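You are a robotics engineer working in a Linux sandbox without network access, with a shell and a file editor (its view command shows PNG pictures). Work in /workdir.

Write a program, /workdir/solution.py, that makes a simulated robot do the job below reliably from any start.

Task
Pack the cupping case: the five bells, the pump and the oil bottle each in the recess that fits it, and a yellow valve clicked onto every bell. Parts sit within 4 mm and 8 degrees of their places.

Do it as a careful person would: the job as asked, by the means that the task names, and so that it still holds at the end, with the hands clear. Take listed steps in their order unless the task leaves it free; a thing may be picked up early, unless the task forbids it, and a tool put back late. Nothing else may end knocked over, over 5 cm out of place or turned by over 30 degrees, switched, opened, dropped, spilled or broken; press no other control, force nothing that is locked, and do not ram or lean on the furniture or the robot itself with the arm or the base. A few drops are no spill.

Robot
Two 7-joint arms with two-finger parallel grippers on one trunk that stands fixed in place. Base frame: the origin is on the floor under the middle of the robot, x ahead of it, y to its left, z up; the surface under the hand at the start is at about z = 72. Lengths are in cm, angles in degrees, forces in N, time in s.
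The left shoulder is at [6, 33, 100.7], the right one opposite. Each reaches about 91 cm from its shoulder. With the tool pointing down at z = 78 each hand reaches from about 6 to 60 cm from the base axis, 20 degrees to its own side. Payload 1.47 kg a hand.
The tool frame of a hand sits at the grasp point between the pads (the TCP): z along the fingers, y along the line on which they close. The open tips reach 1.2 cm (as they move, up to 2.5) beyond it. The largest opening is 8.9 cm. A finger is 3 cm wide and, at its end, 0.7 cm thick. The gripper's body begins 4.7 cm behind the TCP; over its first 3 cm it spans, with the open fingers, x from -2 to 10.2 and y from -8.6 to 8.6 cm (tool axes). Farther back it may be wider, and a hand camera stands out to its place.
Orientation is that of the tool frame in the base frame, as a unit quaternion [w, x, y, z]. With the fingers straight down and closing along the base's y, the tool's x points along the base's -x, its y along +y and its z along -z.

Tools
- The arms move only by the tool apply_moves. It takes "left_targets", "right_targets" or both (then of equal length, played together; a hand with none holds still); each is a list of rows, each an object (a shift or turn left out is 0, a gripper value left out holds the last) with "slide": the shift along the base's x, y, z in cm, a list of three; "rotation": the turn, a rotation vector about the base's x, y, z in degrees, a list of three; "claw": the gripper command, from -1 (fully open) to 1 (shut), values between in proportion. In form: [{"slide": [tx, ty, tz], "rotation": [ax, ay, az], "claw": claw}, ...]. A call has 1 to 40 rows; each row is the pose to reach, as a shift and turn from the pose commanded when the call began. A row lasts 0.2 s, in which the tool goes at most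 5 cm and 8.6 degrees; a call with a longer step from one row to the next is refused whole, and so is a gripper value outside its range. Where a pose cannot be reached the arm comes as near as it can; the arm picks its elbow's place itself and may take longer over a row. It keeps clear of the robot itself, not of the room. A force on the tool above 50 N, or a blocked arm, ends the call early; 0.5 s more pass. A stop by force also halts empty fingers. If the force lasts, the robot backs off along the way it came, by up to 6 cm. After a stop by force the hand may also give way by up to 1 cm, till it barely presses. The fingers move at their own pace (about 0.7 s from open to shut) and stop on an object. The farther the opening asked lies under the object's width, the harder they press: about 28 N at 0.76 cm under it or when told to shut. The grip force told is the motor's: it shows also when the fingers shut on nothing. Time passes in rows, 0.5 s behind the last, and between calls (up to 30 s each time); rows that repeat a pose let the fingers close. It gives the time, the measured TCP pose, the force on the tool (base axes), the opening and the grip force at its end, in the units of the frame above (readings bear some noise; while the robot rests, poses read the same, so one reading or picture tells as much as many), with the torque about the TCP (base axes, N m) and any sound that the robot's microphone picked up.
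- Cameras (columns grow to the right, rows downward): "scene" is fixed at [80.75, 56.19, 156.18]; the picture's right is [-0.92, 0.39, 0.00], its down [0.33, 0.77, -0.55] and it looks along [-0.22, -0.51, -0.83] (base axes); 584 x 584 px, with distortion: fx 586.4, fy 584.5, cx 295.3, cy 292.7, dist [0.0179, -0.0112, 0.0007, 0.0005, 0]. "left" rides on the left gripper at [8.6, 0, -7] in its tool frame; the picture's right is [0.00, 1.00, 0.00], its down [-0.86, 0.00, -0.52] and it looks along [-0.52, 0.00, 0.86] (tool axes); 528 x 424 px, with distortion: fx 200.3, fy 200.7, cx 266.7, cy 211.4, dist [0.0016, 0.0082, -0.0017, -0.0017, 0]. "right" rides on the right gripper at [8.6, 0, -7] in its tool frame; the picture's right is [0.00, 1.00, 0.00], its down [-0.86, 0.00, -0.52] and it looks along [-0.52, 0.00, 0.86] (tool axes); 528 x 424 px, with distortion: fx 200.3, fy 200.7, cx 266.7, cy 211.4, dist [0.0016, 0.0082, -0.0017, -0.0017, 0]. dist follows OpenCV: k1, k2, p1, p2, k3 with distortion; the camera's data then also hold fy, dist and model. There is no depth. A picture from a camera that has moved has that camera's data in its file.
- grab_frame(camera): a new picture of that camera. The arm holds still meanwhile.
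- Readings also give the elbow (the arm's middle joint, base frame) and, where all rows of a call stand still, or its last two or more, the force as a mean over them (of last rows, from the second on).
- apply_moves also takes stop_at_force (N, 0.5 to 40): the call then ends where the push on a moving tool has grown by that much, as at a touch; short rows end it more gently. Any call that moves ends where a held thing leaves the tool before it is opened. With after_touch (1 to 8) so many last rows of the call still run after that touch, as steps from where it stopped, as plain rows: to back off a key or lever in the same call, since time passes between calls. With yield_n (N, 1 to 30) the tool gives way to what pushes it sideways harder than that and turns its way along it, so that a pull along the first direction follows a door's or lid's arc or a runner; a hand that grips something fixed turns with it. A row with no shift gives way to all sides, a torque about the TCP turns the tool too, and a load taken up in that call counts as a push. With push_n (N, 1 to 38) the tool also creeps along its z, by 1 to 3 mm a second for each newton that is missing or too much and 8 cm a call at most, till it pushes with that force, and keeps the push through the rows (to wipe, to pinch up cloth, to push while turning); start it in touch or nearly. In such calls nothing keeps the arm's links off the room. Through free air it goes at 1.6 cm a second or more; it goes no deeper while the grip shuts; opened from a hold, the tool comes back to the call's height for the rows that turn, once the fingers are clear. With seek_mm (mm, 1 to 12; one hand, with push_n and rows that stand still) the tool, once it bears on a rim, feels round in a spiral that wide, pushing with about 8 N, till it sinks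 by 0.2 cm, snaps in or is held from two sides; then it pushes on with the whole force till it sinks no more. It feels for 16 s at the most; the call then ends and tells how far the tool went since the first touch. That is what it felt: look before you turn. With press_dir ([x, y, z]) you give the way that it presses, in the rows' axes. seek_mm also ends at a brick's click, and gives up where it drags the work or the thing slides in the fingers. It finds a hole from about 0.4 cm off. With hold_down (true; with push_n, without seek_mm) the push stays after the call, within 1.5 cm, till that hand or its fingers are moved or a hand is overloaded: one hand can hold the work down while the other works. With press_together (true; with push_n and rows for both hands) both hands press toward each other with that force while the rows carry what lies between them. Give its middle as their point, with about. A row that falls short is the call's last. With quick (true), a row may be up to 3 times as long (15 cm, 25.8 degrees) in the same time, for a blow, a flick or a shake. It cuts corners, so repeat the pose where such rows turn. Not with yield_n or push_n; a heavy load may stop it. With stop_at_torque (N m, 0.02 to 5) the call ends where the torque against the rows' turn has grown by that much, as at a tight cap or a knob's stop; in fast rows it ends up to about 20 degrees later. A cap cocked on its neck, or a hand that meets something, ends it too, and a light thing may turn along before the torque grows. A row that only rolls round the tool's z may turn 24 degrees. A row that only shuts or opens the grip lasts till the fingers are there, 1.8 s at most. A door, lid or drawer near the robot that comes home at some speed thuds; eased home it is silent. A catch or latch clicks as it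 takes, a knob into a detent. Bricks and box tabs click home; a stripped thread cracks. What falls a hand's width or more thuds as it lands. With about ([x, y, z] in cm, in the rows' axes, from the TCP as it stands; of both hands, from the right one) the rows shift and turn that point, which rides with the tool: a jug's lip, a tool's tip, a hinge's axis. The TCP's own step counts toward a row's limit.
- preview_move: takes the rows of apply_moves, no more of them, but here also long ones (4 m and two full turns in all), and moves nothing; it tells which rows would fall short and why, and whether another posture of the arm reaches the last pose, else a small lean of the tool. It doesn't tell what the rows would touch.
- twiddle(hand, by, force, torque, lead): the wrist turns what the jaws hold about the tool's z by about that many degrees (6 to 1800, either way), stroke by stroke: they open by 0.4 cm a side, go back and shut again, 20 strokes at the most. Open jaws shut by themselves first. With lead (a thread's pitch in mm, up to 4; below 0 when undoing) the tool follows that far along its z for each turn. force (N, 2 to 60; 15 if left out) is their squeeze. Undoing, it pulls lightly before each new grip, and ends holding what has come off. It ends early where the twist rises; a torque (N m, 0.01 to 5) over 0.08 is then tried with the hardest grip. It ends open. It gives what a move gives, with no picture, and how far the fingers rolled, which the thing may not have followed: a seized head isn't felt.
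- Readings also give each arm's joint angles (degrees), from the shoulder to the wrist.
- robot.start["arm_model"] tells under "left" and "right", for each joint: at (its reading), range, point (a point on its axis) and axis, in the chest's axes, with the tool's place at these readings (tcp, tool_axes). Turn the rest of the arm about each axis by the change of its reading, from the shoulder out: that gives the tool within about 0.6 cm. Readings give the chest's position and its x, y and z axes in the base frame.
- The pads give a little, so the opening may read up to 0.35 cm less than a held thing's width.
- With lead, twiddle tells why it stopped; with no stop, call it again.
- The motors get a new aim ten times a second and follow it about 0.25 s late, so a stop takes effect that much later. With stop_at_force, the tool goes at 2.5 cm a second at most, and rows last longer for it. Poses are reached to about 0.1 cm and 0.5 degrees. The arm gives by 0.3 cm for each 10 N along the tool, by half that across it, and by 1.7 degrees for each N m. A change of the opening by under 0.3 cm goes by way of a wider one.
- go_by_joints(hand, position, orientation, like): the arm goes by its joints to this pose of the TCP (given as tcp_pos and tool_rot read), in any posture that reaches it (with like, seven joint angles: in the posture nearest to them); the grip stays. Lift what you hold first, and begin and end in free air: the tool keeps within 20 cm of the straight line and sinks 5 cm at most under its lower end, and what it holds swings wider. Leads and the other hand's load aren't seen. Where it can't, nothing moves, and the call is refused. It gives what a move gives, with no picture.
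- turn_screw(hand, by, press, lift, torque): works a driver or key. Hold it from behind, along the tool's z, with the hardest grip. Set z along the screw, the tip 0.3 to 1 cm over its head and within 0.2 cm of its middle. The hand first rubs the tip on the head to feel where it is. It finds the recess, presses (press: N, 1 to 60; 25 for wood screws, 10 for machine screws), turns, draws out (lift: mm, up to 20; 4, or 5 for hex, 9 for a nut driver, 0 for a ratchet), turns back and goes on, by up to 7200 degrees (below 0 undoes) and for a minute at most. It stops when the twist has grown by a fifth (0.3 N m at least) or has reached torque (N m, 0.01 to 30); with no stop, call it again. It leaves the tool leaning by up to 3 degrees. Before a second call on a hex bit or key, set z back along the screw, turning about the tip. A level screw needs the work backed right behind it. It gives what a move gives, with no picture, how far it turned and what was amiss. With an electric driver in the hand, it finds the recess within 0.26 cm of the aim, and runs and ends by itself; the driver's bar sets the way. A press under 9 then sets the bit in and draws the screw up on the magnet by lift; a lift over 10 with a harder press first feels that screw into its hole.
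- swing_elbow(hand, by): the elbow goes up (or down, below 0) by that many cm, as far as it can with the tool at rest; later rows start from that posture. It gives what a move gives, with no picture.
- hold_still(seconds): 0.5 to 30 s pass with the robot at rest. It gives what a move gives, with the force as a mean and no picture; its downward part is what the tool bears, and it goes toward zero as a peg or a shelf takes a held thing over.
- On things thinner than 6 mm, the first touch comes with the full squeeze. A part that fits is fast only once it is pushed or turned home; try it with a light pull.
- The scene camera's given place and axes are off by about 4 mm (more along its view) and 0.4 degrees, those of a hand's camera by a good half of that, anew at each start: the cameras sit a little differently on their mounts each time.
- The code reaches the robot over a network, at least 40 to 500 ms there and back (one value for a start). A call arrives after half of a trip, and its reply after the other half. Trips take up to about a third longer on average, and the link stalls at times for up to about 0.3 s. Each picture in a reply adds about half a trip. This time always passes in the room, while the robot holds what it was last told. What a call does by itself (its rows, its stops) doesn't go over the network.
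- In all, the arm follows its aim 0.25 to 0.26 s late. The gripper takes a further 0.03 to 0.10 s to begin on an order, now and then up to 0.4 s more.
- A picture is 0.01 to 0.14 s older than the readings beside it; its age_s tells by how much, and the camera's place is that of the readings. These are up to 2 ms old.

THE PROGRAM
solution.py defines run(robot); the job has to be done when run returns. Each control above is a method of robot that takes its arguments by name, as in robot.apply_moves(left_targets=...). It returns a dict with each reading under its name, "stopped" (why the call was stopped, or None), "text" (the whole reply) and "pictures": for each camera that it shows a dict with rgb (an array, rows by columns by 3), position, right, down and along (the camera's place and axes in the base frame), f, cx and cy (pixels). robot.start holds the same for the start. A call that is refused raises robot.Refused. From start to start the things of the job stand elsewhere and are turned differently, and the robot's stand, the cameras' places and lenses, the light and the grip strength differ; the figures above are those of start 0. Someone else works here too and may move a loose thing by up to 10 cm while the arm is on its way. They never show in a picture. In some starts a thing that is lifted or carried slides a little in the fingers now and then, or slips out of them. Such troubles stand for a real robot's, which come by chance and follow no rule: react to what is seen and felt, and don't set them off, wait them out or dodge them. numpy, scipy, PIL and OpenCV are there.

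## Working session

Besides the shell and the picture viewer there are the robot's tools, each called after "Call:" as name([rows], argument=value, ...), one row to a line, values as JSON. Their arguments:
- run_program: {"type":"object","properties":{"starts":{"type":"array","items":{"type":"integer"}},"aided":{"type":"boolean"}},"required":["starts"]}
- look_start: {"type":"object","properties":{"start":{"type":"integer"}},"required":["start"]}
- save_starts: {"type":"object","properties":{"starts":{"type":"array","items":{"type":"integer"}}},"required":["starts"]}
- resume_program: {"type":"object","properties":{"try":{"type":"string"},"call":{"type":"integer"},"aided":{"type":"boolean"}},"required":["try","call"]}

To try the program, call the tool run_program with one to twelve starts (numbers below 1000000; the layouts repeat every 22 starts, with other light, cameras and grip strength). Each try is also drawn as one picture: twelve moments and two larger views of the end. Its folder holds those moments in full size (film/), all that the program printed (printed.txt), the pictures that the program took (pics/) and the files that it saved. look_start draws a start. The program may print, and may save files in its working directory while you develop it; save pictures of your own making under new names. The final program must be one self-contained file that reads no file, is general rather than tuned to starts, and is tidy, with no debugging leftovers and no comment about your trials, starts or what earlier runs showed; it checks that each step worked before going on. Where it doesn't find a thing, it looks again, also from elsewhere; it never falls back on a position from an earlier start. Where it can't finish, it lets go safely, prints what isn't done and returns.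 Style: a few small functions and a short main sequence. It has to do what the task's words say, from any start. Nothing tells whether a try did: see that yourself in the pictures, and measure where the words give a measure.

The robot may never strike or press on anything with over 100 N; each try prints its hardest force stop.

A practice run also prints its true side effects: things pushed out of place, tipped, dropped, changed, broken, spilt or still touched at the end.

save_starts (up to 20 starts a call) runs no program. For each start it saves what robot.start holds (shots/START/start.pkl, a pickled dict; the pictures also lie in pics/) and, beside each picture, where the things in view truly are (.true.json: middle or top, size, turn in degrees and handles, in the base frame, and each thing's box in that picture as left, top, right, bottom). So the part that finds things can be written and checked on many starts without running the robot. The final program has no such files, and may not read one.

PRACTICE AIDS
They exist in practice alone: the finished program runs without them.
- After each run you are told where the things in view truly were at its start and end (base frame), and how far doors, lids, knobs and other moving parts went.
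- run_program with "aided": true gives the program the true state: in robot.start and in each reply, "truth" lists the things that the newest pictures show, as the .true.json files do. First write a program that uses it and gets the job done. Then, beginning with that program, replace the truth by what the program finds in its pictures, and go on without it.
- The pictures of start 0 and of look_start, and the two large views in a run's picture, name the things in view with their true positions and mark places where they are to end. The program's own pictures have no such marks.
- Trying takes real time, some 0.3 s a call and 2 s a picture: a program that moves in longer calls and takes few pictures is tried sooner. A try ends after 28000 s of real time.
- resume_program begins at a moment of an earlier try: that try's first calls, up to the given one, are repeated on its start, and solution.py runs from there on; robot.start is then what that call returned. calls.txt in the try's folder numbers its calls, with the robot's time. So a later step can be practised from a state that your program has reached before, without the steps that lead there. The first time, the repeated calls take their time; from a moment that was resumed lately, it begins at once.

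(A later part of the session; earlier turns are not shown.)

```bash
cd /workdir; cat dev/util.py; echo ------; cat dev/wrap.py; echo ------; cat dev/seq.py; echo -----; cat mont.py; echo ----; cat dev/see.py; echo ----; cat dev/ed.py
```

```text
import sys,pickle,glob,time; sys.path[:0]=['/workdir/dev','/workdir']
import numpy as np,cv2
from crop import sheet
import main as M
from main import *
np.set_printoptions(precision=2,suppress=True,linewidth=170,legacy='1.25')
PAL={1:(0,0,0),2:(190,150,100),4:(40,60,160),8:(200,0,0),16:(0,220,220),32:(255,255,255),64:(255,255,0),128:(255,120,0),256:(0,160,0),512:(255,0,255)}
LUT=np.zeros((1025,3),np.uint8)
for k,v in PAL.items(): LUT[k]=v
STARTS=(0,3,4,6,9,11,17,18,27,31,36,37)
def load(s): return pickle.load(open(f'/workdir/runs/007_start{s}/log.pkl','rb'))
def mkviews(L):
    g={cam:colour_gains([P for P in L if P['cam']==cam and P['tag'] in('survey','case')]) for cam in('left','right')}
    V=[]
    for P in L:
        if P['cam']=='scene': continue
        v=View(dict(P,hand=P['cam'],tool=pose(*P['tool']),opening=P['width']),g[P['cam']],np.zeros(6)); v.tag=P['tag']; V.append(v)
    C=[v for v in V if v.tag in ('survey','case')]
    case,m,n=fit_case(C,rectangle_of(C,RED,CASE_TOP)[0],{'left':np.zeros(6),'right':np.zeros(6)})
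    G=ground_heights(C,case)
    for v in V: v.mount(m[v.hand]); v.ground=G
    return V,C,case
def truths(L):
    T={}
    for P in L:
        for t in P['truth']: T[(t['name'],tuple(t.get('centre',[0])))]=t
    return list(T.values())
def kind_of(t):
    n=t['name']
    return BELLS[t['size'][0]] if 'bell' in n else VALVE if 'valve' in n else BOTTLE if 'bottle' in n else PUMP if 'pump' in n else None
def tilt_of(kind,at): return np.degrees(np.arccos(np.clip(at[2,2] if kind is not PUMP else abs(at[2,1]),-1,1)))
def show(v,kind,at,size=300,lab=False,zoom=1.45):
    c=at[:3,3]; H=np.ptp(kind.points,axis=0).max()
    u=v.project(c); k=size/(zoom*H*200/((c-v.place)@v.axes[:,2])); A=np.array([[k,0,size/2-k*u[0]],[0,k,size/2-k*u[1]]])
    im=cv2.warpAffine(v.rgb.clip(0,255).astype(np.uint8),A,(size,size),flags=cv2.INTER_CUBIC) if not lab else cv2.warpAffine(LUT[v.labels],A,(size,size),flags=0)
    for col,p,n in outlines(v,kind,at):
        e=find_edges(v,p,n,2,col)
        for q,o,ff,nn in zip(v.project(p),e.offsets,e.found,n):
            cv2.circle(im,tuple(((A@[*q,1])*8).round().astype(int)),8,(255,0,255) if not lab else (128,0,128),-1,16,3)
            if ff: cv2.circle(im,tuple(((A@[*(q+o*nn),1])*8).round().astype(int)),6,(0,255,0),-1,16,3)
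    return im
def hmap(T):
    h=np.maximum(T.heights(),T.cloth)[::-1,::-1]
    return cv2.applyColorMap(((h-71.5)*22).clip(0,255).astype(np.uint8),cv2.COLORMAP_TURBO)[...,::-1]
KN={k.name:k for k in [*BELLS.values(),VALVE,BOTTLE,PUMP]}
@cache
def gr(run): return pickle.load(open(glob.glob(f'/workdir/runs/{run}/views/ground.pkl')[0],'rb'))[1]
def rv(run,n):
    P=pickle.load(open(glob.glob(f'/workdir/runs/{run}/views/%03d.pkl'%n)[0],'rb')); v=View(P,P['gains'],P['mount'],gr(run)); v.truth=P['truth']; v.tool=P['tool']; return v
def img(v): return v.rgb.clip(0,255).astype(np.uint8)
def rh(run,n):
    k,tool,held=pickle.load(open(glob.glob(f'/workdir/runs/{run}/views/held%03d.pkl'%n)[0],'rb')); return KN[k],tool,held
def sv(run,n):
    """views, case and table pickle of the survey that ended with picture n"""
    d=glob.glob(f'/workdir/runs/{run}/views')[0]
    P=[pickle.load(open(d+'/%03d.pkl'%k,'rb')) for k in range(n-11,n+1)]
    case,ground,cloth,parts=pickle.load(open(d+'/table%03d.pkl'%n,'rb'))
    V=[]
    for h in('left','right'):
        ps=[p for p in P if p['hand']==h]; g=colour_gains(ps)
        for p in ps: v=View(p,g,np.zeros(6),ground); v.truth=p['truth']; V.append(v)
    case,m,_=fit_case(V,case,{'left':np.zeros(6),'right':np.zeros(6)})
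    return V,case
def tb(run,n):
    case,ground,cloth,parts=pickle.load(open(glob.glob(f'/workdir/runs/{run}/views/table%03d.pkl'%n)[0],'rb'))
    T=Table.__new__(Table); T.case,T.ground,T.cloth=case,ground,cloth; T.floor=cv2.erode(ground,disc(.25)); T.parts=[]
    for k,at in parts:
        p=Part.__new__(Part); p.kind,p.at,p.views,p.score=KN[k],at,[],1; T.parts.append(p)
    return T
ARMS=[SimpleNamespace(hand=h,can_reach=lambda s:True) for h in SHOULDERS]
def desc(h,t): return '[%5.1f %5.1f %4.1f] ti%4d ro%3d tw%4d re%5.1f'%(*t[:3,3],np.degrees(np.arctan2(t[2,0],-t[2,2])),np.degrees(np.arcsin(t[2,1])),M.twist_of(h,t),reach_of(h,t))
------
import sys,os,time,pickle,traceback,shutil,importlib.util
import numpy as np
def load():
    shutil.copy('/workdir/dev/main.py','main_used.py')
    spec=importlib.util.spec_from_file_location('main','main_used.py'); M=importlib.util.module_from_spec(spec); spec.loader.exec_module(M); return M
np.set_printoptions(precision=2,suppress=True,linewidth=250,legacy='1.25')
def go(robot,entry='run',patch=None):
    M=load(); F=open('log.txt','w',buffering=1); S=dict(truth=None,n=0,calls=0,t=0,pics=[]); t00=time.time()
    def log(*a): print(*a,file=F)
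    class Spy:
        Refused=robot.Refused; start=robot.start
        def __getattr__(s,name):
            f=getattr(robot,name)
            def call(**k):
                S['calls']+=1
                try: r=f(**k)
                except robot.Refused as e: log('  REFUSED',name,e); raise
                extra=[l[:200] for l in r['text'].split('\n') if not l.startswith(('time_s','left_','right_','chest','left joints','right joints','stops so far'))]
                if name=='grab_frame':
                    S['truth']=r.get('truth')
                elif name=='preview_move':
                    if 'short' in r['text']: log('    preview',r['text'][:260].replace('\n',' | '))
                else:
                    h=k.get('hand') or ('left' if 'left_targets' in k else 'right'); rows=k.get(h+'_targets',[{}]); S['t']=r['time_s']
                    log('      #%d %.0fs'%(S['calls'],r['time_s']),h[0],name[:2],len(rows),np.array(rows[-1].get('slide',rows[-1].get('claw',0))),{a:b for a,b in k.items() if a in('stop_at_force','seek_mm','push_n')} or '','->',np.array(r[h+'_tcp_pos']),'F',r[h+'_ft_force'],'w',r[h+'_width'],r[h+'_finger_force'],np.round(r[h+'_joint angles']).astype(int) if len(rows)>8 or name[0]=='g' else '',('STOP '+r['stopped'][:70]) if r['stopped'] else '',[e for e in extra if not e.startswith('stopped')] or '')
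                return r
            return call
    def tilt(kind,at): return np.degrees(np.arccos(np.clip(at[2,2] if kind is not M.PUMP else abs(at[2,1]),-1,1)))
    def kind_of(t):
        n=t['name']
        return M.BELLS[t['size'][0]] if 'bell' in n else M.VALVE if 'valve' in n else M.BOTTLE if 'bottle' in n else M.PUMP if 'pump' in n else None
    def d(kind,at,T=None):
        s='%s %s t%.0f'%(kind.name,at[:3,3],tilt(kind,at))
        c=[t for t in (T or S['truth'] or []) if 'centre' in t and kind_of(t) is kind]
        if c:
            t=min(c,key=lambda t:np.linalg.norm(at[:3,3]-t['centre'])); s+=' ERR %s true t%s y%s'%(at[:3,3]-t['centre'],t['tilt'],t['yaw'])
        return s
    def desc(h,t):
        w=t[:3,3]-24.7*t[:3,2]-M.SHOULDERS[h]
        return '[%5.1f %5.1f %4.1f] ti%4d ro%3d tw%4d re%3d'%(*t[:3,3],np.degrees(np.arctan2(t[2,0],-t[2,2])),np.degrees(np.arcsin(t[2,1])),M.twist_of(h,t),np.hypot(w[2],np.hypot(w[0],w[1])-7.6))
    def hook(obj,name,after=None,before=None):
        f=getattr(obj,name,None)
        if f is None: return
        def g(*a,**k):
            if before: before(*a,**k)
            r=f(*a,**k)
            if after: after(r,*a,**k)
            return r
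        setattr(obj,name,g)
    allT=[]
    def photo(r,arm):
        S['n']+=1; allT[:0]=S['truth'] or []; os.makedirs('views',exist_ok=True)
        pickle.dump(dict(r,gains=arm.gains,mount=arm.mount,truth=S['truth']),open('views/%03d.pkl'%S['n'],'wb')); log('    picture',S['n'])
    hook(M.Arm,'photograph',photo)
    def surveyed(T,arms,*a):
        log('SURVEY case',T.case[:3,3],M.turn_vector(T.case[:3,:3]),[a.mount for a in arms],'real %.0f'%(time.time()-t00))
        pickle.dump((T.case,T.ground,T.cloth,[(p.kind.name,p.at) for p in T.parts]),open('views/ground.pkl','wb')); shutil.copy('views/ground.pkl','views/table%03d.pkl'%S['n'])
        for p in T.parts: log('   ',d(p.kind,p.at,allT),'s%.2f'%p.score)
        log('   left:',[j.name for j in M.JOBS if not T.is_done(j)])
    hook(M,'survey',surveyed,lambda *a: allT.clear())
    hook(M,'plan',lambda m,arms,table,part,*a: log('PLAN',d(part.kind,part.at,allT).split('ERR')[0],*(['NONE'] if m is None else [m.arm.hand,'w',m.width,desc(m.arm.hand,m.start@m.grasp),'->',desc(m.arm.hand,m.end@m.grasp),m.job.name if m.job else 'STAGE'])))
    hook(M,'reconsider',lambda r,part,*a: log('  seen',d(part.kind,part.at),'s%.2f'%M.support(part.views[:1],part.kind,part.at)))
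    def inhand(r,view,kind,tool,held):
        if r is None: log('  in hand NOT SEEN',d(kind,tool@held),'s%.2f'%M.support([view],kind,tool@held)); return
        c=r@np.linalg.inv(held)
        log('  in hand',d(kind,tool@r),'moved',r[:3,3]-held[:3,3],M.turn_vector(c[:3,:3]),'s%.2f'%M.support([view],kind,tool@r),'| expected',d(kind,tool@held),'s%.2f'%M.support([view],kind,tool@held))
    hook(M,'in_hand',inhand,lambda view,kind,tool,held: pickle.dump((kind.name,tool,held),open('views/held%03d.pkl'%S['n'],'wb')))
    hook(M,'fit_case',lambda r,views,case,*a: len(views)==1 and log('  case',r[0][:3,3],'moved',r[0][:3,3]-case[:3,3],M.turn_vector(r[0][:3,:3])[2].round(2),'n',r[2]))
    hook(M,'seated',lambda r,views,kind,goal: len(views)==1 and log('  seated',d(kind,r.at),'off',r.at[:3,3]-goal[:3,3],'s%.2f'%r.score))
    hook(M,'insert',None,lambda arm,kind,place,*a: log('  insert',kind.name,place[:3,3]))
    def say(*a): log('PRINT',*a); print(*a)
    M.print=say
    if patch: patch(M,log,S)
    try: getattr(M,entry)(Spy())
    except Exception: log(traceback.format_exc()); raise
    print('pictures',S['n'],'calls',S['calls'],'robot %.0f s'%S['t'],'real %.0f s'%(time.time()-t00))
------
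import sys,glob,json,os
from PIL import Image,ImageDraw
run=sys.argv[1]; fs=sorted(glob.glob(f'/workdir/runs/{run}/pics/*.json'))
if len(sys.argv)==2: print(' '.join('%s%s(%.0f,%.0f,%.0f)'%(os.path.basename(f)[:3],os.path.basename(f)[4],*json.load(open(f))['position']) for f in fs[15:]))
else:
    ns=list(map(int,sys.argv[2:])); out=Image.new('RGB',(396*4,318*(-(-len(ns)//4))))
    for k,n in enumerate(ns):
        im=Image.open(glob.glob(f'/workdir/runs/{run}/pics/{n:03d}_*.png')[0]).convert('RGB').resize((396,318),Image.LANCZOS); ImageDraw.Draw(im).text((4,4),f'#{n}',fill='white'); out.paste(im,(k%4*396,k//4*318))
    out.save('/workdir/v/seq.png')
-----
import sys,cv2,numpy as np
out=sys.argv[1]; cols=int(sys.argv[2]); sc=float(sys.argv[3]); fs=sys.argv[4:]
ims=[]
for f in fs:
    im=cv2.imread(f); im=cv2.resize(im,None,fx=sc,fy=sc,interpolation=cv2.INTER_CUBIC if sc>1 else cv2.INTER_AREA)
    cv2.putText(im,f[-32:],(3,12),0,0.4,(0,255,0),1); ims.append(im)
H=max(i.shape[0] for i in ims);W=max(i.shape[1] for i in ims)
rows=(len(ims)+cols-1)//cols
M=np.zeros((rows*H,cols*W,3),np.uint8)
for k,i in enumerate(ims): M[k//cols*H:k//cols*H+i.shape[0],k%cols*W:k%cols*W+i.shape[1]]=i
cv2.imwrite(out,M)
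----
import cv2
import numpy as np
from scipy import ndimage
from scipy.spatial.transform import Rotation

X, Y, UP = np.eye(3)
UNSEEN, WOOD, BLUE, RED, GLASS, WHITE, YELLOW, AMBER, GREEN, OTHER = (1 << k for k in range(10))
GROUND = WOOD | BLUE | RED
HUES = {YELLOW: (200, 155, 20)}
PALM_ROW = 366
TABLE = 72.0
CASE_HEIGHT = 3.45
ROUND_RECESSES = {5.8: (4.15, 8.93, 3.0), 5.1: (4.73, -0.5, 2.65), 4.4: (4.75, -9.45, 2.3), 3.7: (-3.0, 9.92, 1.95), 3.0: (-2.21, 2.97, 1.6)}
BOTTLE_RECESS, BARREL_SLOT, HANDLE_SLOT, CASE_TOP = (-1.81, -10.02, 1.16, 1.45), (-7.2, 0.25, 1.36, 6.9), (-7.2, -7.41, 2.45, 0.76), (0, 0, 10.5, 14)


def turn(axis, degrees):
    return Rotation.from_rotvec(np.multiply.outer(degrees, axis), degrees=True).as_matrix()


def pose(place=(0, 0, 0), axes=np.eye(3)):
    matrix = np.zeros(np.broadcast_shapes(np.shape(place)[:-1], np.shape(axes)[:-2]) + (4, 4))
    matrix[..., :3, :3], matrix[..., :3, 3], matrix[..., 3, 3] = axes, place, 1
    return matrix


def carry(at, points):
    return points @ np.swapaxes(at[..., :3, :3], -1, -2) + at[..., None, :3, 3]


def nudged(at, step):
    return pose(at[:3, 3] + step[:3], turn(step[3:], 1) @ at[:3, :3])


def grid(*axes):
    return np.stack(np.meshgrid(*axes, indexing="ij"), -1)


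def lathe(*rings):
    angles = np.radians(np.arange(0, 360, 15))
    return np.array([[(radius * np.cos(a), radius * np.sin(a), z) for a in angles] for z, radius in rings])


def block(half_x, half_y, low, high, corner=0.25):
    return lathe((low, corner), (high, corner)) + np.sign(lathe((0, 1), (0, 1)) @ turn(UP, 7).T) * [half_x - corner, half_y - corner, 0]


def tip_depth(opening):
    return np.sqrt(5.5 ** 2 - (opening / 2 - 0.9) ** 2) - 3.0


def finger(opening, side):
    section = [(0, 0, 1.5), (0.7, 0, 1.5), (1.3, 0.8, 1.5), (1.4, 2.4, 1.5), (1.5, 4.2, 1.5), (0, 4.2, 1.5)]
    return np.array([(s * half, side * (opening / 2 + out), tip_depth(opening) - back) for out, back, half in section for s in (-1, 1)])


def knuckle(opening, side):
    section = [(0, 4.2, 1.5), (1.5, 4.2, 1.5), (3.2, 5.3, 1.2), (4.8, 6.3, 1.0), (4.2, 7.8, 1.0), (-0.2, 7.8, 1.5)]
    return np.array([(s * half, side * (opening / 2 + out), tip_depth(opening) - back) for out, back, half in section for s in (-1, 1)])


def colour_gains(pictures):
    pixels = np.concatenate([p["rgb"][:240:3, ::3].reshape(-1, 3) for p in pictures]) + 1.0
    red, blue = np.log(pixels[:, ::2] / pixels[:, 1:2]).T
    wood = np.median(pixels[(red > 0) & (red < 0.45) & (blue < -0.12) & (blue > -0.7)], 0)
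    board = np.median(pixels[(blue - red > 0.1) & (blue > 0)], 0)
    return np.sqrt([190, 155, 110] / wood * [96, 110, 130] / board)


def label_colours(rgb):
    log = np.log(cv2.GaussianBlur(rgb, (0, 0), 0.7).clip(0) + 4)
    red, blue, light = log[..., 0] - log[..., 1], log[..., 2] - log[..., 1], log.max(2)
    rules = [
        (UNSEEN, light < 2.5),
        (GREEN, (red < 0) & (blue < -0.07) & (red + blue < -0.17)),
        (RED, (red > 0.42) & (blue > -0.3)),
        (AMBER, (red > 0.38) | (red > 0.29) & (light < 4.95)),
        (YELLOW, (red > 0.1) & (blue < -0.85)),
        (BLUE, (red < -0.03) & (blue > 0.095)),
        (GLASS, (red < -0.03) & (red > -0.25)),
        (WHITE, (abs(red) < 0.1) & (abs(blue) < 0.14)),
        (WOOD, (red > 0.08) & (abs(blue + 1.6 * red) < 0.22)),
    ]
    return np.select([rule for _, rule in rules], [name for name, _ in rules], OTHER).astype(np.uint16)


def hull_of(pixels):
    return cv2.convexHull(pixels.clip(-2000, 2000).round().astype(np.int32))


class View:
    """An undistorted, colour-labelled picture with its camera."""

    def __init__(self, camera, picture, gains, tool, opening):
        self.camera = camera
        self.lens = np.array([[picture["f"], 0, picture["cx"]], [0, picture["fy"], picture["cy"]], [0, 0, 1]])
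        maps = cv2.initUndistortRectifyMap(self.lens, np.array(picture["dist"]), None, self.lens, picture["rgb"].shape[1::-1], cv2.CV_32FC1)
        self.rgb = cv2.remap((picture["rgb"] * gains).clip(0, 255 * gains.min()).astype(np.float32), *maps, cv2.INTER_CUBIC)
        self.nominal = pose(picture["position"], np.array([picture[k] for k in ("right", "down", "along")]).T)
        self.mount(np.zeros(6))
        self.labels = label_colours(self.rgb)
        self.labels[PALM_ROW:] = self.labels[0] = self.labels[:, [0, -1]] = UNSEEN
        fingers = np.zeros(self.labels.shape, np.uint8)
        for piece in (finger, knuckle):
            for side in (-1, 1):
                cv2.fillConvexPoly(fingers, hull_of(self.project(carry(tool, piece(opening, side)))), 1)
        self.labels[(cv2.dilate(fingers, np.ones((17, 17))) > 0) & (self.rgb.max(2) < 75)] = UNSEEN

    def mount(self, error):
        at = self.nominal @ nudged(pose(), error)
        self.place, self.axes = at[:3, 3], at[:3, :3]

    def project(self, points):
        rays = (points - self.place) @ (self.axes @ self.lens.T)
        return rays[..., :2] / np.maximum(rays[..., 2:], 0.01)

    def label_at(self, pixels):
        rows, columns = self.labels.shape
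        return self.labels[(pixels[..., 1] + 0.5).clip(0, rows - 1).astype(int), (pixels[..., 0] + 0.5).clip(0, columns - 1).astype(int)]


def labels_at(views, points):
    return np.array([view.label_at(view.project(points)) for view in views])


def share(labels, colours):
    return ((labels & colours) > 0).sum(0) / ((labels != UNSEEN).sum(0) + 0.3)


def unit(vectors):
    return vectors / np.maximum(np.linalg.norm(vectors, axis=-1, keepdims=True), 1e-9)


def find_edges(view, points, normals, reach, colours=None):
    """Searches along each outline point's normal. Gives how far off the edge is (px), its px per cm of motion, and if found."""
    pixels = view.project(points)
    steps = np.arange(-reach - 3, reach + 3.1, 0.5)
    probes = (pixels[:, None] + steps[:, None] * normals[:, None]).astype(np.float32)
    slope = ndimage.gaussian_filter1d(cv2.remap(view.rgb, probes[..., 0], probes[..., 1], cv2.INTER_LINEAR), 1.5, 1, 1, mode="nearest") * 2
    labels = view.label_at(probes)
    within, beyond = [0] * 8 + [0.2] * 5, [0.2] * 5 + [0] * 8
    near = lambda mask, side: ndimage.convolve1d((mask > 0) * 1.0, side, 1, mode="nearest")
    if colours is None:
        strength = (slope[..., 1] - slope[..., 0]) * (near(labels & RED, within) > 0.7) * (near(labels & (GLASS | YELLOW), beyond) < 0.5)
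    else:
        if colours in HUES:
            hue = unit(np.array(HUES[colours], float))
            slope = slope - 0.85 * (slope @ hue)[..., None] * hue
        strength = np.linalg.norm(slope, axis=2) * (near(labels & colours, within) - near(labels & colours, beyond))
    seen = ~ndimage.maximum_filter1d(labels == UNSEEN, 9, 1)
    score = np.sqrt(strength.clip(0)) * seen * np.exp(-0.5 * (steps / reach) ** 2)
    best = score[:, 6:-6].argmax(1) + 6
    before, peak, after = (strength[np.arange(len(best)), best + k] for k in (-1, 0, 1))
    offsets = steps[best] + (0.25 * (after - before) / np.maximum(2 * peak - before - after, 1e-6)).clip(-0.5, 0.5)
    rates = np.stack([((view.project(points + 0.01 * axis) - pixels) * normals).sum(1) * 100 for axis in np.eye(3)], 1)
    return offsets, rates, (score.max(1) > 0) & (peak > 3) & seen[np.arange(len(best)), best], seen[:, len(steps) // 2]


def levers(points, rates, pivot):
    return np.c_[rates, np.radians(np.cross(points - pivot, rates))]


def robust_step(rows, offsets, scale, prior, pull):
    """The step that best explains the offsets, outliers aside, against a prior that draws it toward pull."""
    step, weights = np.zeros(len(pull)), np.ones(len(offsets))
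    for spread in (4 * scale, 2 * scale, scale, scale):
        weights = 1 / (1 + ((offsets - rows @ step) / spread) ** 2)
        step = np.linalg.solve(rows.T * weights @ rows + prior, rows.T * weights @ offsets + prior @ pull)
    return step


def case_outline():
    """Points along the edges of the case's red top, each with its direction away from the red."""
    points, outward = [], []
    for x, y, radius in ROUND_RECESSES.values():
        ring = lathe((0, 1))[0]
        points += list([x, y, 0] + radius * ring)
        outward += list(-ring)
    for (x, y, *half), sense in ((BOTTLE_RECESS, -1), (BARREL_SLOT, -1), (HANDLE_SLOT, -1), (CASE_TOP, 1)):
        for normal in (X, Y, -X, -Y):
            along = np.cross(UP, normal)
            for t in np.linspace(-0.8, 0.8, 3 + int(2 * abs(along[:2]) @ half)):
                points.append([x, y, 0] + (normal + t * along) * [*half, 0])
                outward.append(sense * normal)
    return np.array(points), np.array(outward)


CASE_POINTS, CASE_OUTWARD = case_outline()


def case_edges(view, case, reach):
    points, outward = carry(case, CASE_POINTS), CASE_OUTWARD @ case[:3, :3].T
    along = view.project(points + 0.01 * np.cross(UP, outward)) - view.project(points)
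    offsets, rates, found, _ = find_edges(view, points, unit(along[:, ::-1] * [-1, 1]), reach)
    return points[found], rates[found], offsets[found]


def calibrate(views, case, mounts):
    """Fits the case's pose and both cameras' mounting errors to the case's edges."""
    prior = np.diag(1 / np.r_[1, 1, 1e-4, 1e-3, 1e-3, 3, ([0.3] * 3 + [0.4] * 3) * 2] ** 2)
    for reach in (7, 5, 4, 3, 2, 2):
        rows, offsets = [], []
        for view in views:
            view.mount(mounts[view.camera])
            points, rates, found = case_edges(view, case, reach)
            own = -levers(points, rates, view.place).reshape(-1, 2, 3) @ view.axes
            rows.append(np.hstack([levers(points, rates, case[:3, 3])] + [own.reshape(-1, 6) * (name == view.camera) for name in mounts]))
            offsets.append(found)
        offsets = np.concatenate(offsets)
        step = robust_step(np.vstack(rows), offsets, reach / 5, prior, -np.r_[np.zeros(6), *mounts.values()])
        case = nudged(case, step[:6])
        mounts = {name: error + change for (name, error), change in zip(mounts.items(), step[6:].reshape(2, 6))}
    for view in views:
        view.mount(mounts[view.camera])
    return case, mounts, (abs(offsets) < 0.7).sum()


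CELL = 0.25
CORNER = np.array([20.0, -70.0])
PLAN = grid(np.arange(CORNER[0], 110, CELL), np.arange(CORNER[1], 70, CELL), [0.0])[:, :, 0]


def largest_patch(mask):
    patches, _ = ndimage.label(cv2.morphologyEx(mask.astype(np.uint8), cv2.MORPH_OPEN, np.ones((3, 3))))
    return np.argwhere(patches == np.bincount(patches[patches > 0], minlength=2).argmax()).astype(np.int32)


def rough_case(views):
    cells = largest_patch(share(labels_at(views, PLAN + UP * (TABLE + CASE_HEIGHT)), RED) > 0.5)
    middle, size, angle = cv2.minAreaRect(cells)
    heading = (angle + 90 * (size[0] > size[1]) + 90) % 180 - 90
    return pose([*(CORNER + np.array(middle) * CELL), TABLE + CASE_HEIGHT], turn(UP, heading))


def spin(step):
    return turn(UP, np.arange(0, 360, step))


def tipped(*angles, rolls=(0,), step=20):
    return np.array([heading @ turn(Y, angle) @ turn(UP, roll) for angle in angles for roll in rolls for heading in spin(step)])


class Kind:
    """A kind of part: convex coloured pieces about its middle, with z along its axis."""

    def __init__(self, name, pieces, width, rests):
        self.name, self.pieces, self.width, self.rests = name, pieces, width, rests
        self.points = np.concatenate([rings.reshape(-1, 3) for _, rings in pieces])


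def bell(width):
    wall, top = width / 2 - 0.08, 1.37 + 0.2 * width
    last = np.arccos(0.5 / wall)
    dome = [(top - (0.42 + 0.81 * wall) * (1 - np.sin(a) / np.sin(last)), wall * np.cos(a)) for a in np.linspace(0, last, 6)]
    pieces = [(GLASS | WHITE, lathe((-2.8, wall), *dome)), (GLASS | WHITE, lathe((-3.15, width / 2), (-2.8, width / 2))), (WHITE, lathe((2.25, 0.53), (3.15, 0.5)))]
    return Kind(f"{width} cm bell", pieces, width, np.r_[[np.eye(3)], tipped(15, step=90), tipped(92, 115)])


BELLS = {width: bell(width) for width in ROUND_RECESSES}
VALVE = Kind("valve", [(YELLOW, lathe((-1.25, 0.9), (0.22, 0.91), (0.45, 0.7))), (YELLOW, lathe((0.45, 0.19), (1.2, 0.24)))], 1.9, np.r_[[np.eye(3)], tipped(90, 126, step=30)])
BOTTLE = Kind("oil bottle", [(AMBER, block(1.3, 1.0, -3.15, 1.7)), (GREEN, lathe((1.85, 0.79), (3.25, 0.79)))], 2.1, np.r_[spin(20)[:9], tipped(90, rolls=(0, 90), step=15)])
PUMP = Kind("pump", [(WHITE, lathe((-5.7, 1.26), (5.0, 1.26))), (RED, lathe((-7.5, 1.1), (-5.7, 1.22))), (RED, block(2.27, 1.1, 6.33, 7.47))], 2.5, tipped(90, rolls=(90,), step=8))


def outline(view, points):
    """Evenly spread points on a convex piece's outline in a view, with their outward normals."""
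    pixels = view.project(points)
    corners = cv2.convexHull(pixels.astype(np.float32), returnPoints=False)[:, 0]
    corners = np.r_[corners, corners[0]]
    sides = np.diff(pixels[corners], axis=0)
    way = np.r_[0, np.linalg.norm(sides, axis=1).cumsum()]
    marks = np.linspace(0, len(sides), int(np.clip(way[-1] / 3, 12, 70)), endpoint=False) * way[-1] / len(sides)
    side = np.searchsorted(way, marks, "right") - 1
    return np.stack([np.interp(marks, way, c) for c in points[corners].T], 1), unit(sides[side][:, ::-1] * [1, -1])


def outlines(view, kind, at):
    """Each piece's outline, less what lies within a piece of the same colour."""
    pieces = [(colours, *outline(view, carry(at, rings.reshape(-1, 3)))) for colours, rings in kind.pieces]
    for colours, points, normals in pieces:
        free = np.ones(len(points), bool)
        for other_colours, others, sides in pieces:
            if other_colours == colours and others is not points:
                free &= (view.project(points) @ sides.T - (view.project(others) * sides).sum(1)).max(1) > 0
        if free.any():
            yield colours, points[free], normals[free]


def part_edges(view, kind, at, reach):
    found = [(points, *find_edges(view, points, normals, reach, colours)) for colours, points, normals in outlines(view, kind, at)]
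    return [np.concatenate(column) for column in zip(*found)]


def in_sight(view, at):
    return (at[:3, 3] - view.place) @ view.axes[:, 2] > 5 and (abs(view.project(at[:3, 3]) - [264, 185]) < [255, 180]).all()


def fit(views, kind, start, spread, reaches=(0.6, 0.4, 0.25, 0.15, 0.15), frame=np.eye(3)):
    """Moves a part from start (trusted to spread: cm and degrees along frame's axes) till its outline lies on the edges seen."""
    axes = np.kron(np.eye(2), frame)
    prior = axes / np.square(spread) @ axes.T * 4
    at, moved = start, np.zeros(6)
    views = [view for view in views if in_sight(view, at)]
    for reach in reaches if views else ():
        rows, offsets = [], []
        for view in views:
            pixels = max(2, round(reach * view.lens[0, 0] / ((at[:3, 3] - view.place) @ view.axes[:, 2])))
            points, off, rates, found, seen = part_edges(view, kind, at, pixels)
            rows.append(levers(points, rates, at[:3, 3])[found])
            offsets.append(off[found])
        step = robust_step(np.vstack(rows), np.concatenate(offsets), 4 * reach, prior, -moved)
        at, moved = nudged(at, step), moved + step
    return at


def support(views, kind, at):
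    """The share of the part's visible outline that lies on an edge of its colour."""
    hits, total = 0, 15
    for view in views:
        if in_sight(view, at):
            _, offsets, rates, found, seen = part_edges(view, kind, at, 3)
            hits += (found & (abs(offsets) < np.maximum(1, 0.1 * np.linalg.norm(rates, axis=1)))).sum()
            total += seen.sum()
    return hits / total


def nearest(views, at, count=5):
    clear = [view for view in views if in_sight(view, at) and view.label_at(view.project(at[:3, 3])) != UNSEEN]
    return sorted(clear, key=lambda view: np.linalg.norm(view.place - at[:3, 3]))[:count]


def peaks(points, score, blur, apart, count):
    score = ndimage.gaussian_filter(score, blur / 0.5, mode="constant")
    keep = score > 0.25
    points, score = points[keep], score[keep]
    for _ in range(count):
        if score.any():
            top = points[score.argmax()]
            score = score * (np.linalg.norm(points - top, axis=1) > apart)
            yield top


def guesses(views, kind, seed, anchor, count):
    """The poses near seed in which the part covers most of its own colours."""
    reach = np.linspace(-3, 3, 7) if kind is PUMP else (-0.6, 0, 0.6)
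    shifts = grid((-0.4, 0.4), (-0.4, 0.4), reach).reshape(-1, 3) - UP * anchor
    poses = pose(seed, kind.rests)[:, None] @ pose(shifts)
    score = 0
    for colours, rings in kind.pieces:
        middle = rings.mean((0, 1))
        inner = np.concatenate([middle + (rings[:, ::4].reshape(-1, 3) - middle) * scale for scale in (0.45, 0.85)])
        labels = labels_at(views, carry(poses, inner))
        score += (share(labels, colours) - share(labels, GROUND & ~colours)).mean(-1) * np.ptp(rings, axis=(0, 1)).prod() ** 0.3
    return [poses[k, score[k].argmax()] for k in np.argsort(-score.max(1))[:count]]


class Part:
    def __init__(self, kind, at, views):
        self.kind, self.at, self.views = kind, at, views
        self.support = support(views, kind, at)


def find_parts(views, middle):
    points = grid(np.arange(26, middle[0] + 30, 0.5), middle[1] + np.arange(-48, 48, 0.5), TABLE + np.arange(0.25, 10.5, 0.5))
    labels = labels_at(views, points)
    solid = share(labels, GROUND) < 0.3
    candidates = []
    for kinds, colour, anchor, blur, apart, count in ((BELLS.values(), GLASS, -0.5, 0.8, 3.5, 9), ([VALVE], YELLOW, -0.4, 0.4, 1.8, 12), ([BOTTLE], GREEN, 2.5, 0.4, 2, 0), ([PUMP], WHITE, -0.3, 0.7, 4, 4)):
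        score = share(labels, colour) * solid
        if colour == GREEN:
            score, count = score * (ndimage.uniform_filter(score.max(2), 9) < 0.4)[..., None], 6
        for seed in peaks(points, score, blur, apart, count):
            near = nearest(views, pose(seed))
            for kind in kinds if len(near) > 1 else ():
                for start in guesses(near, kind, seed, anchor, 2 if colour == GLASS else 4):
                    candidates.append(Part(kind, fit(near, kind, start, [1, 1, 1, 20, 20, 20]), near))
    parts = []
    for part in sorted(candidates, key=lambda part: -part.support):
        apart = all(np.linalg.norm(part.at[:3, 3] - other.at[:3, 3]) > 0.4 * (part.kind.width + other.kind.width) for other in parts)
        if part.support > 0.3 and apart and sum(other.kind is part.kind for other in parts) < (5 if part.kind is VALVE else 1):
            parts.append(part)
    return parts, candidates
----
def edit(*pairs,path='/workdir/dev/main.py'):
    s=open(path).read()
    for a,b in pairs:
        assert s.count(a)==1,(s.count(a),a)
        s=s.replace(a,b)
    open(path,'w').write(s)
```

```bash
cd /workdir; python dev/seq.py 024_start902366 | fold -w 230; cat dev/dev_solution.py; cat dev/fin.py
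```

```text
041r(47,7,102) 047r(79,-15,91) 059r(43,-3,93) 068r(45,-1,90) 075r(85,-21,96) 086r(70,14,96) 097r(73,16,95) 100_(54,0,84) 100_(51,5,84) 101_(54,33,104) 101_(72,32,102) 101_(77,11,100) 101_(69,11,98) 102_(58,1,98) 102_(45,3,102) 102
_(50,-16,102) 102l(51,37,104) 103_(74,-16,103) 103_(74,5,99) 103_(65,12,97) 103_(66,6,95) 103_(44,3,103) 104_(43,-2,93) 104l(72,34,103) 105_(48,6,90) 106_(50,8,87) 106_(49,7,84) 106l(76,13,99) 107_(42,-1,94) 107_(50,8,86) 108_(71,
15,98) 109l(63,12,96) 112l(62,-4,98) 115_(54,33,103) 115_(70,32,103) 115_(74,8,99) 115_(64,13,97) 115_(64,-3,98) 115l(47,8,102) 116_(48,6,103) 116_(49,-18,102) 116_(74,-18,102) 116_(77,-0,101) 117_(57,14,98) 117_(66,3,96) 117_(48,
11,102) 117_(53,35,105) 118_(74,31,100) 118_(79,9,100) 118_(68,10,98) 118_(59,1,97) 118_(47,3,103) 118r(52,-17,102) 119_(51,-21,102) 119_(74,-18,102) 119_(78,3,102) 119_(59,13,98) 120_(64,1,99) 120_(48,7,102) 120_(52,31,103) 120_(
73,29,102) 120r(74,-22,102) 121_(79,10,99) 121_(66,12,98) 121_(60,-3,97) 121_(48,5,104) 122_(51,-14,103) 122_(73,-22,103) 122_(77,7,101) 122_(57,14,96) 123_(68,2,96) 123_(50,7,103) 123_(53,36,104) 123_(72,33,101) 123r(78,2,102) 12
4_(76,7,101) 124_(69,11,96) 124_(57,-3,97) 124_(49,9,101) 124_(51,-19,103) 125_(74,-20,100) 125_(77,5,100) 125_(63,14,98) 125_(66,5,96) 125_(45,2,101) 125r(62,9,96) 126_(53,31,102) 126_(76,28,102) 126_(74,6,101) 127_(66,10,97) 127
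_(63,-0,97) 127_(48,3,102) 127_(52,-19,103) 127_(72,-23,101) 127r(66,2,96) 128_(79,4,99) 128_(56,11,98) 128_(65,4,97) 128_(45,3,102) 129_(53,35,102) 129_(70,34,102) 129_(77,12,100) 129_(66,10,96) 130_(60,2,96) 130_(48,10,103) 130_
(49,-19,103) 130_(75,-17,101) 130_(75,5,100) 130r(46,10,103) 131_(61,12,96) 131_(67,6,96) 131_(46,6,103) 134l(53,27,104) 136l(73,32,103) 138l(75,12,102) 140l(68,9,96) 143l(64,4,99) 145l(46,3,102) 148r(50,-22,103) 150r(73,-19,100) 
153r(73,2,102) 155r(59,11,96) 157r(68,6,96) 159r(47,10,103) 165l(84,13,94) 168l(83,15,95) 172l(85,12,94) 181l(43,1,92) 189l(45,-1,92) 195l(76,26,93) 205l(75,4,95) 216l(78,2,94) 221l(58,28,93) 231l(74,-4,95) 242l(76,-6,95) 250l(53,
-22,93) 259l(67,15,95) 270l(70,14,94) 275r(64,-15,93) 285r(68,11,95) 295r(70,12,94) 301r(49,18,89) 311r(60,10,91) 320r(60,13,91) 335l(74,46,90) 345l(45,-17,92) 354l(49,-18,89) 359r(54,-18,85) 370r(66,-12,96) 381r(66,-9,95) 388r(42
,27,93) 398r(73,6,99) 410r(75,7,99) 415r(45,-1,92) 424r(75,-2,97) 434r(78,-0,98) 439l(44,8,89) 448l(70,14,95) 457l(74,14,95) 462r(71,-16,92) 471r(67,11,98) 482r(68,14,98) 486l(44,-1,95) 496l(73,14,97) 563l(53,31,102) 565l(72,31,10
3) 567l(74,8,102) 569l(66,10,96) 571l(62,-3,96) 574l(49,7,101) 577r(51,-15,103) 579r(74,-20,101) 581r(77,-0,102) 583r(59,10,98) 585r(65,3,96) 587r(45,5,102) 592l(49,-5,90) 596l(54,31,103) 598l(71,32,102) 600l(76,13,100) 602l(67,6,
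97) 604l(63,3,96) 606l(46,4,102) 609r(49,-19,103) 611r(75,-21,101) 613r(78,4,100) 615r(58,14,97) 617r(69,7,96) 619r(48,6,102) 624l(50,-6,88) 634l(74,14,97) 702l(53,30,103) 704l(73,34,103) 706l(79,11,102) 708l(68,8,96) 711l(61,-1,9
7) 713l(49,1,102) 716r(51,-20,103) 718r(76,-19,101) 720r(74,7,101) 722r(58,12,96) 725r(69,4,96) 727r(46,10,101) 732r(43,1,93) 741r(48,6,90) 749r(50,8,87) 756l(53,3,85) 759l(53,5,84) 762l(53,6,84) 772l(74,14,97) 838l(53,29,103) 840
l(73,31,102) 842l(80,12,102) 844l(69,10,99) 846l(60,2,99) 848l(44,3,102) 853r(52,-23,103) 855r(74,-22,102) 857r(77,-1,100) 859r(64,9,96) 862r(69,5,97) 864r(48,7,104) 868l(48,2,93) 871l(52,4,88) 880l(74,14,97) 947l(52,36,102) 949l(
74,30,102) 951l(78,6,102) 953l(67,8,96) 955l(63,-3,97) 957l(47,3,104) 960r(52,-23,103) 962r(74,-16,100) 964r(77,6,100) 966r(60,12,99) 968r(69,5,97) 970r(44,11,101) 976r(42,0,92) 985r(43,-1,92) 994r(51,-0,87)
import sys; sys.path.insert(0,'/workdir/dev')
import wrap
def run(robot): wrap.go(robot)
import sys,glob,re
for f in sorted(glob.glob(f'/workdir/runs/{sys.argv[1]}*/log.txt')):
    t=open(f).read(); last=t[t.rindex('SURVEY'):]
    r=re.findall(r'^\s+(\S+).* t(\d+) ERR.*true t(\d+)',last,re.M)
    print(f.split('/')[3],'valve est/true',[(int(a),int(b)) for k,a,b in r if k=='valve'],'other true max',max(int(b) for k,a,b in r if k not in('valve',)), 'seated',re.findall(r'seated valve.*true t(\d+)',t),'held',re.findall(r'in hand valve[^|]*? t(\d+) ERR[^|]*true t(\d+)',t))
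```

```bash
cd /workdir; python dev/seq.py 024_start902366 36 45 53 58 67 76 165 168 172 181 189 415 486 496 592 624 && cp v/seq.png v/seq1.png; python dev/seq.py 024_start902366 634 732 741 749 756 759 762 772 868 871 880 976 985 994 >/dev/null 2>&1; ls runs/024_start902366/pics | head -40 | tr '\n' ' '
```

```text
000_left.json 000_left.png 000_right.json 000_right.png 000_scene.json 000_scene.png 008_left.json 008_left.png 012_left.json 012_left.png 014_left.json 014_left.png 017_left.json 017_left.png 019_left.json 019_left.png 022_left.json 022_left.png 024_left.json 024_left.png 028_right.json 028_right.png 031_right.json 031_right.png 033_right.json 033_right.png 036_right.json 036_right.png 039_right.json 039_right.png 041_right.json 041_right.png 047_right.json 047_right.png 059_right.json 059_right.png 068_right.json 068_right.png 075_right.json 075_right.png Traceback (most recent call last):
  File "/workdir/dev/seq.py", line 8, in <module>
    im=Image.open(glob.glob(f'/workdir/runs/{run}/pics/{n:03d}_*.png')[0]).convert('RGB').resize((396,318),Image.LANCZOS); ImageDraw.Draw(im).text((4,4),f'#{n}',fill='white'); out.paste(im,(k%4*396,k//4*318))
                  ~~~~~~~~~~~~~~~~~~~~~~~~~~~~~~~~~~~~~~~~~~~~~~~~~~~~^^^
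IndexError: list index out of range
```

```bash
cd /workdir; python dev/seq.py 024_start902366 75 86 97 165 168 172 181 189 415 486 496 592 624 634 732 741 && cp v/seq.png v/seq1.png; python dev/seq.py 024_start902366 749 756 759 762 772 868 871 880 976 985 994
```

```text
(no output)
```

View /workdir/v/seq1.png

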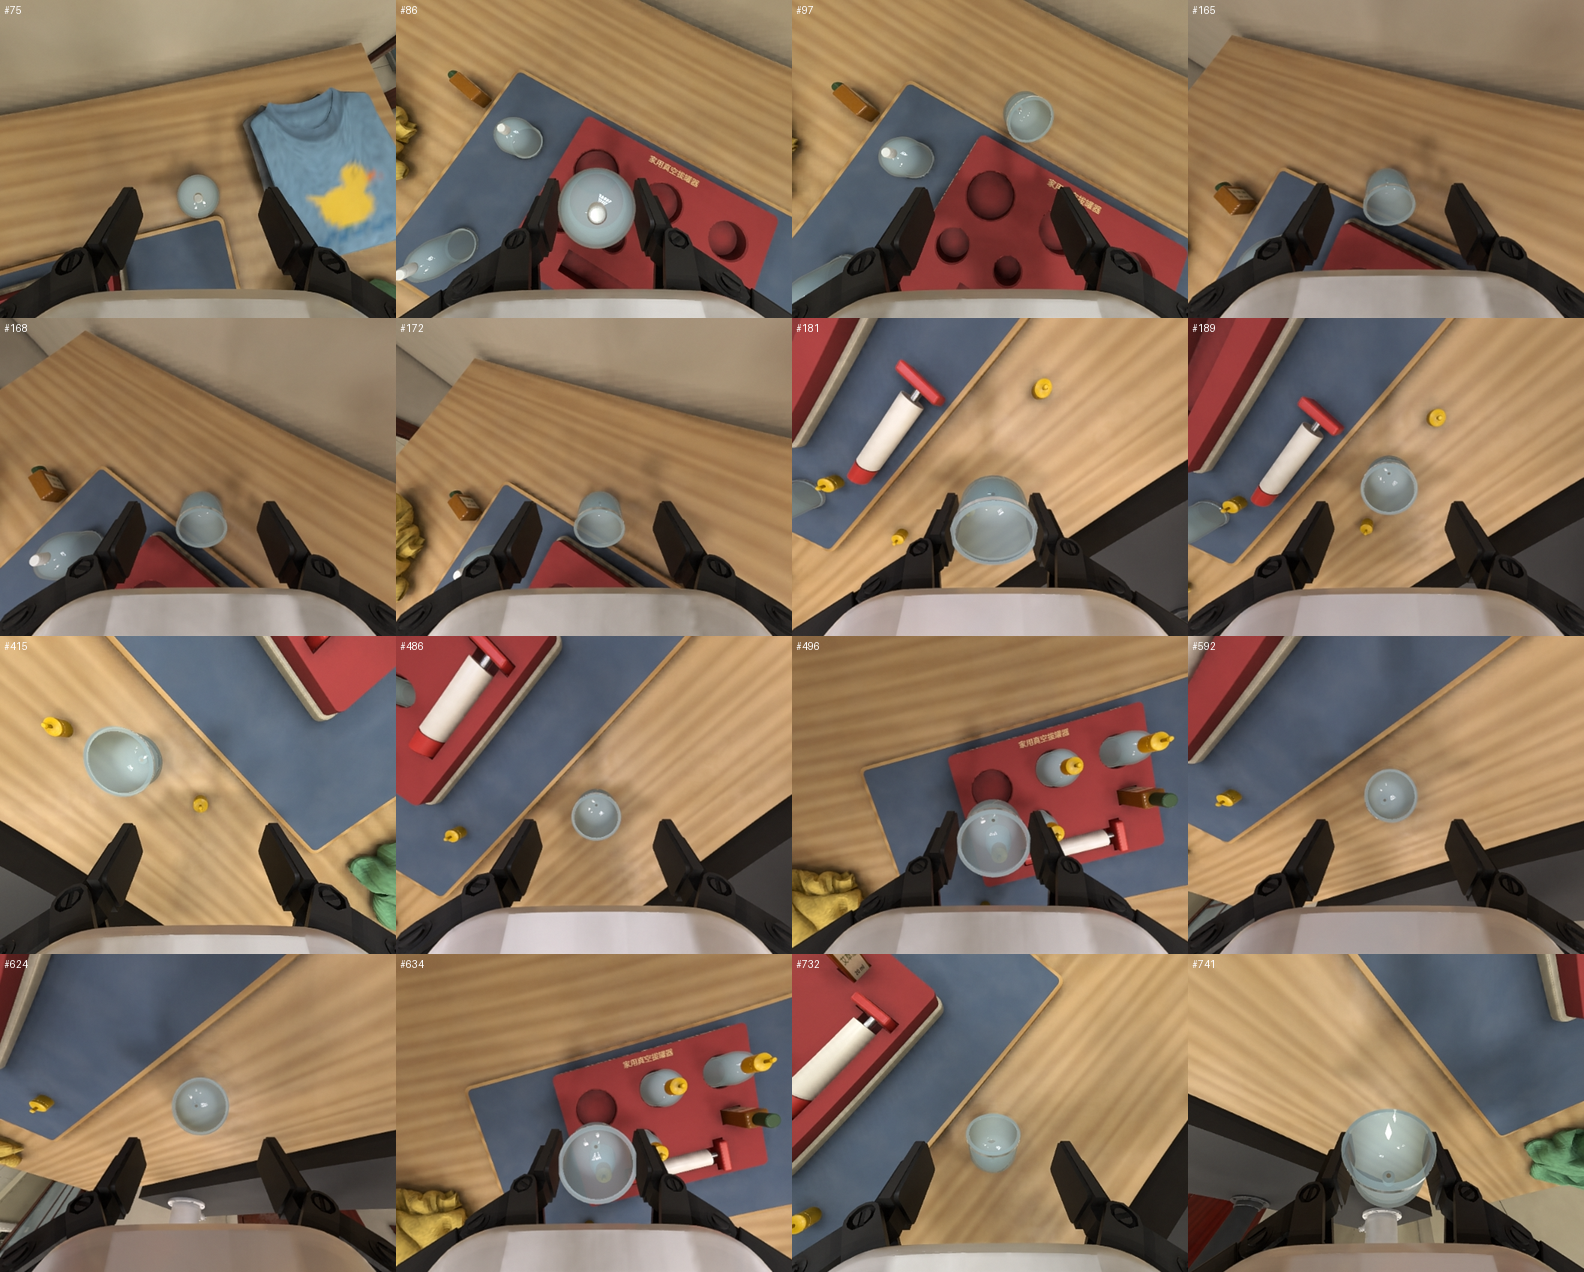

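View /workdir/v/seq.png

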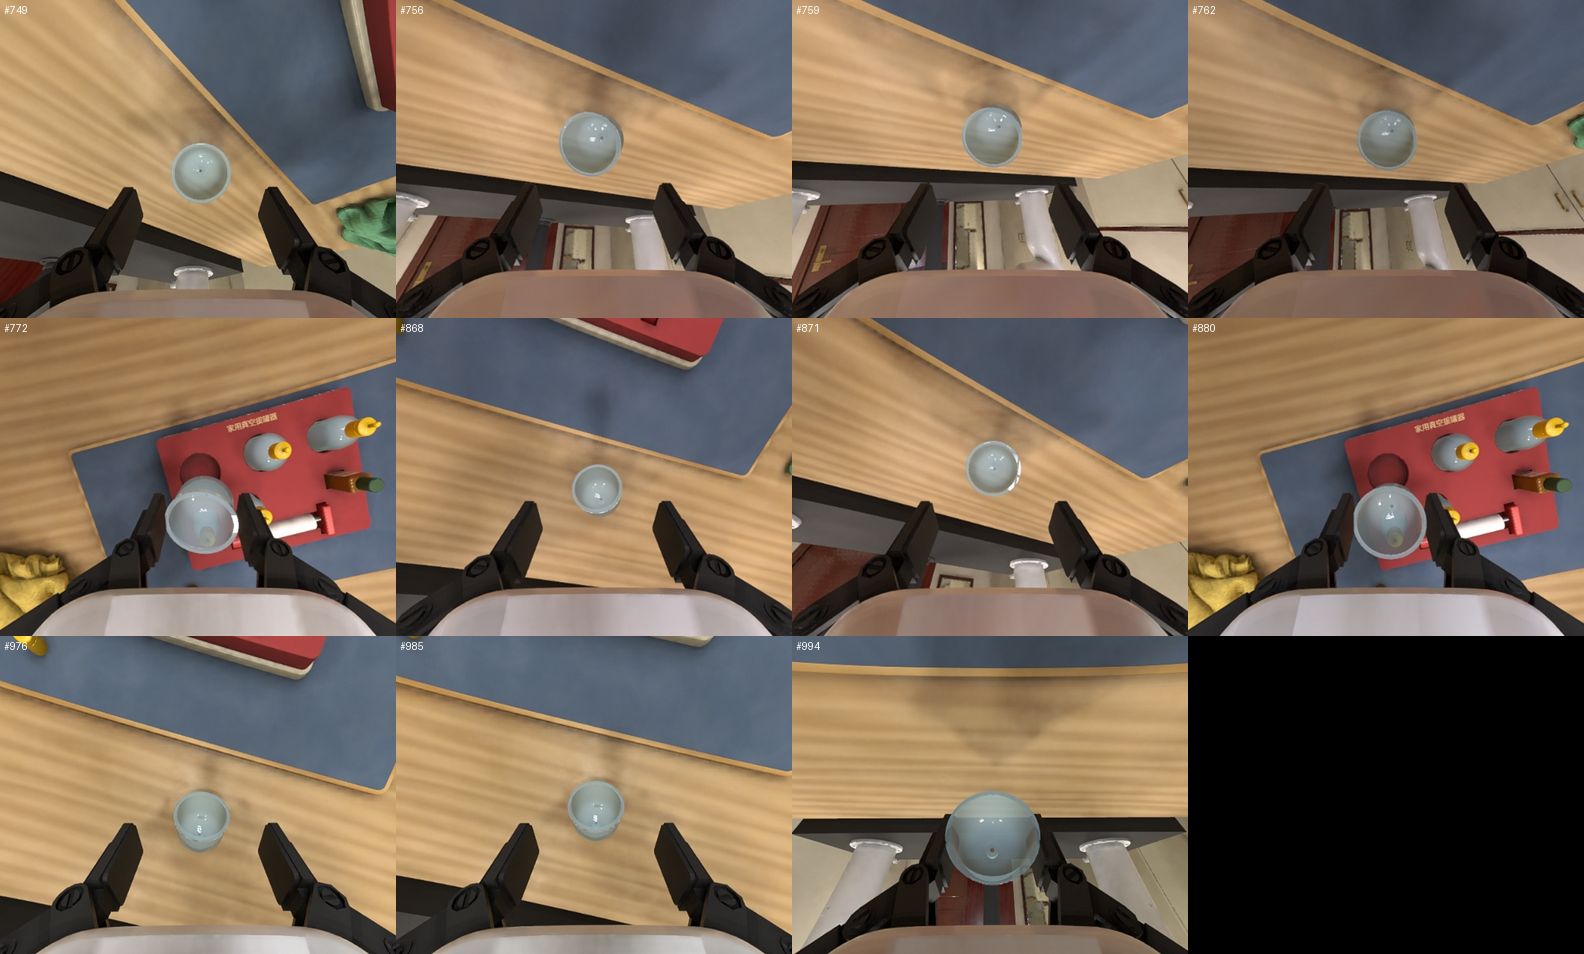

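```bash
cd /workdir; cp solution.py dev/main_v22.py; cat > solution.py <<'EOF'
def run(robot):
    print(robot.start["text"])
    for cam in ("right", "scene"):
        print(robot.grab_frame(camera=cam).get("truth") and [(t["name"], t.get("centre"), t.get("tilt")) for t in robot.grab_frame(camera=cam)["truth"] if "largest" in t["name"]])
EOF
```

```text
(no output)
```

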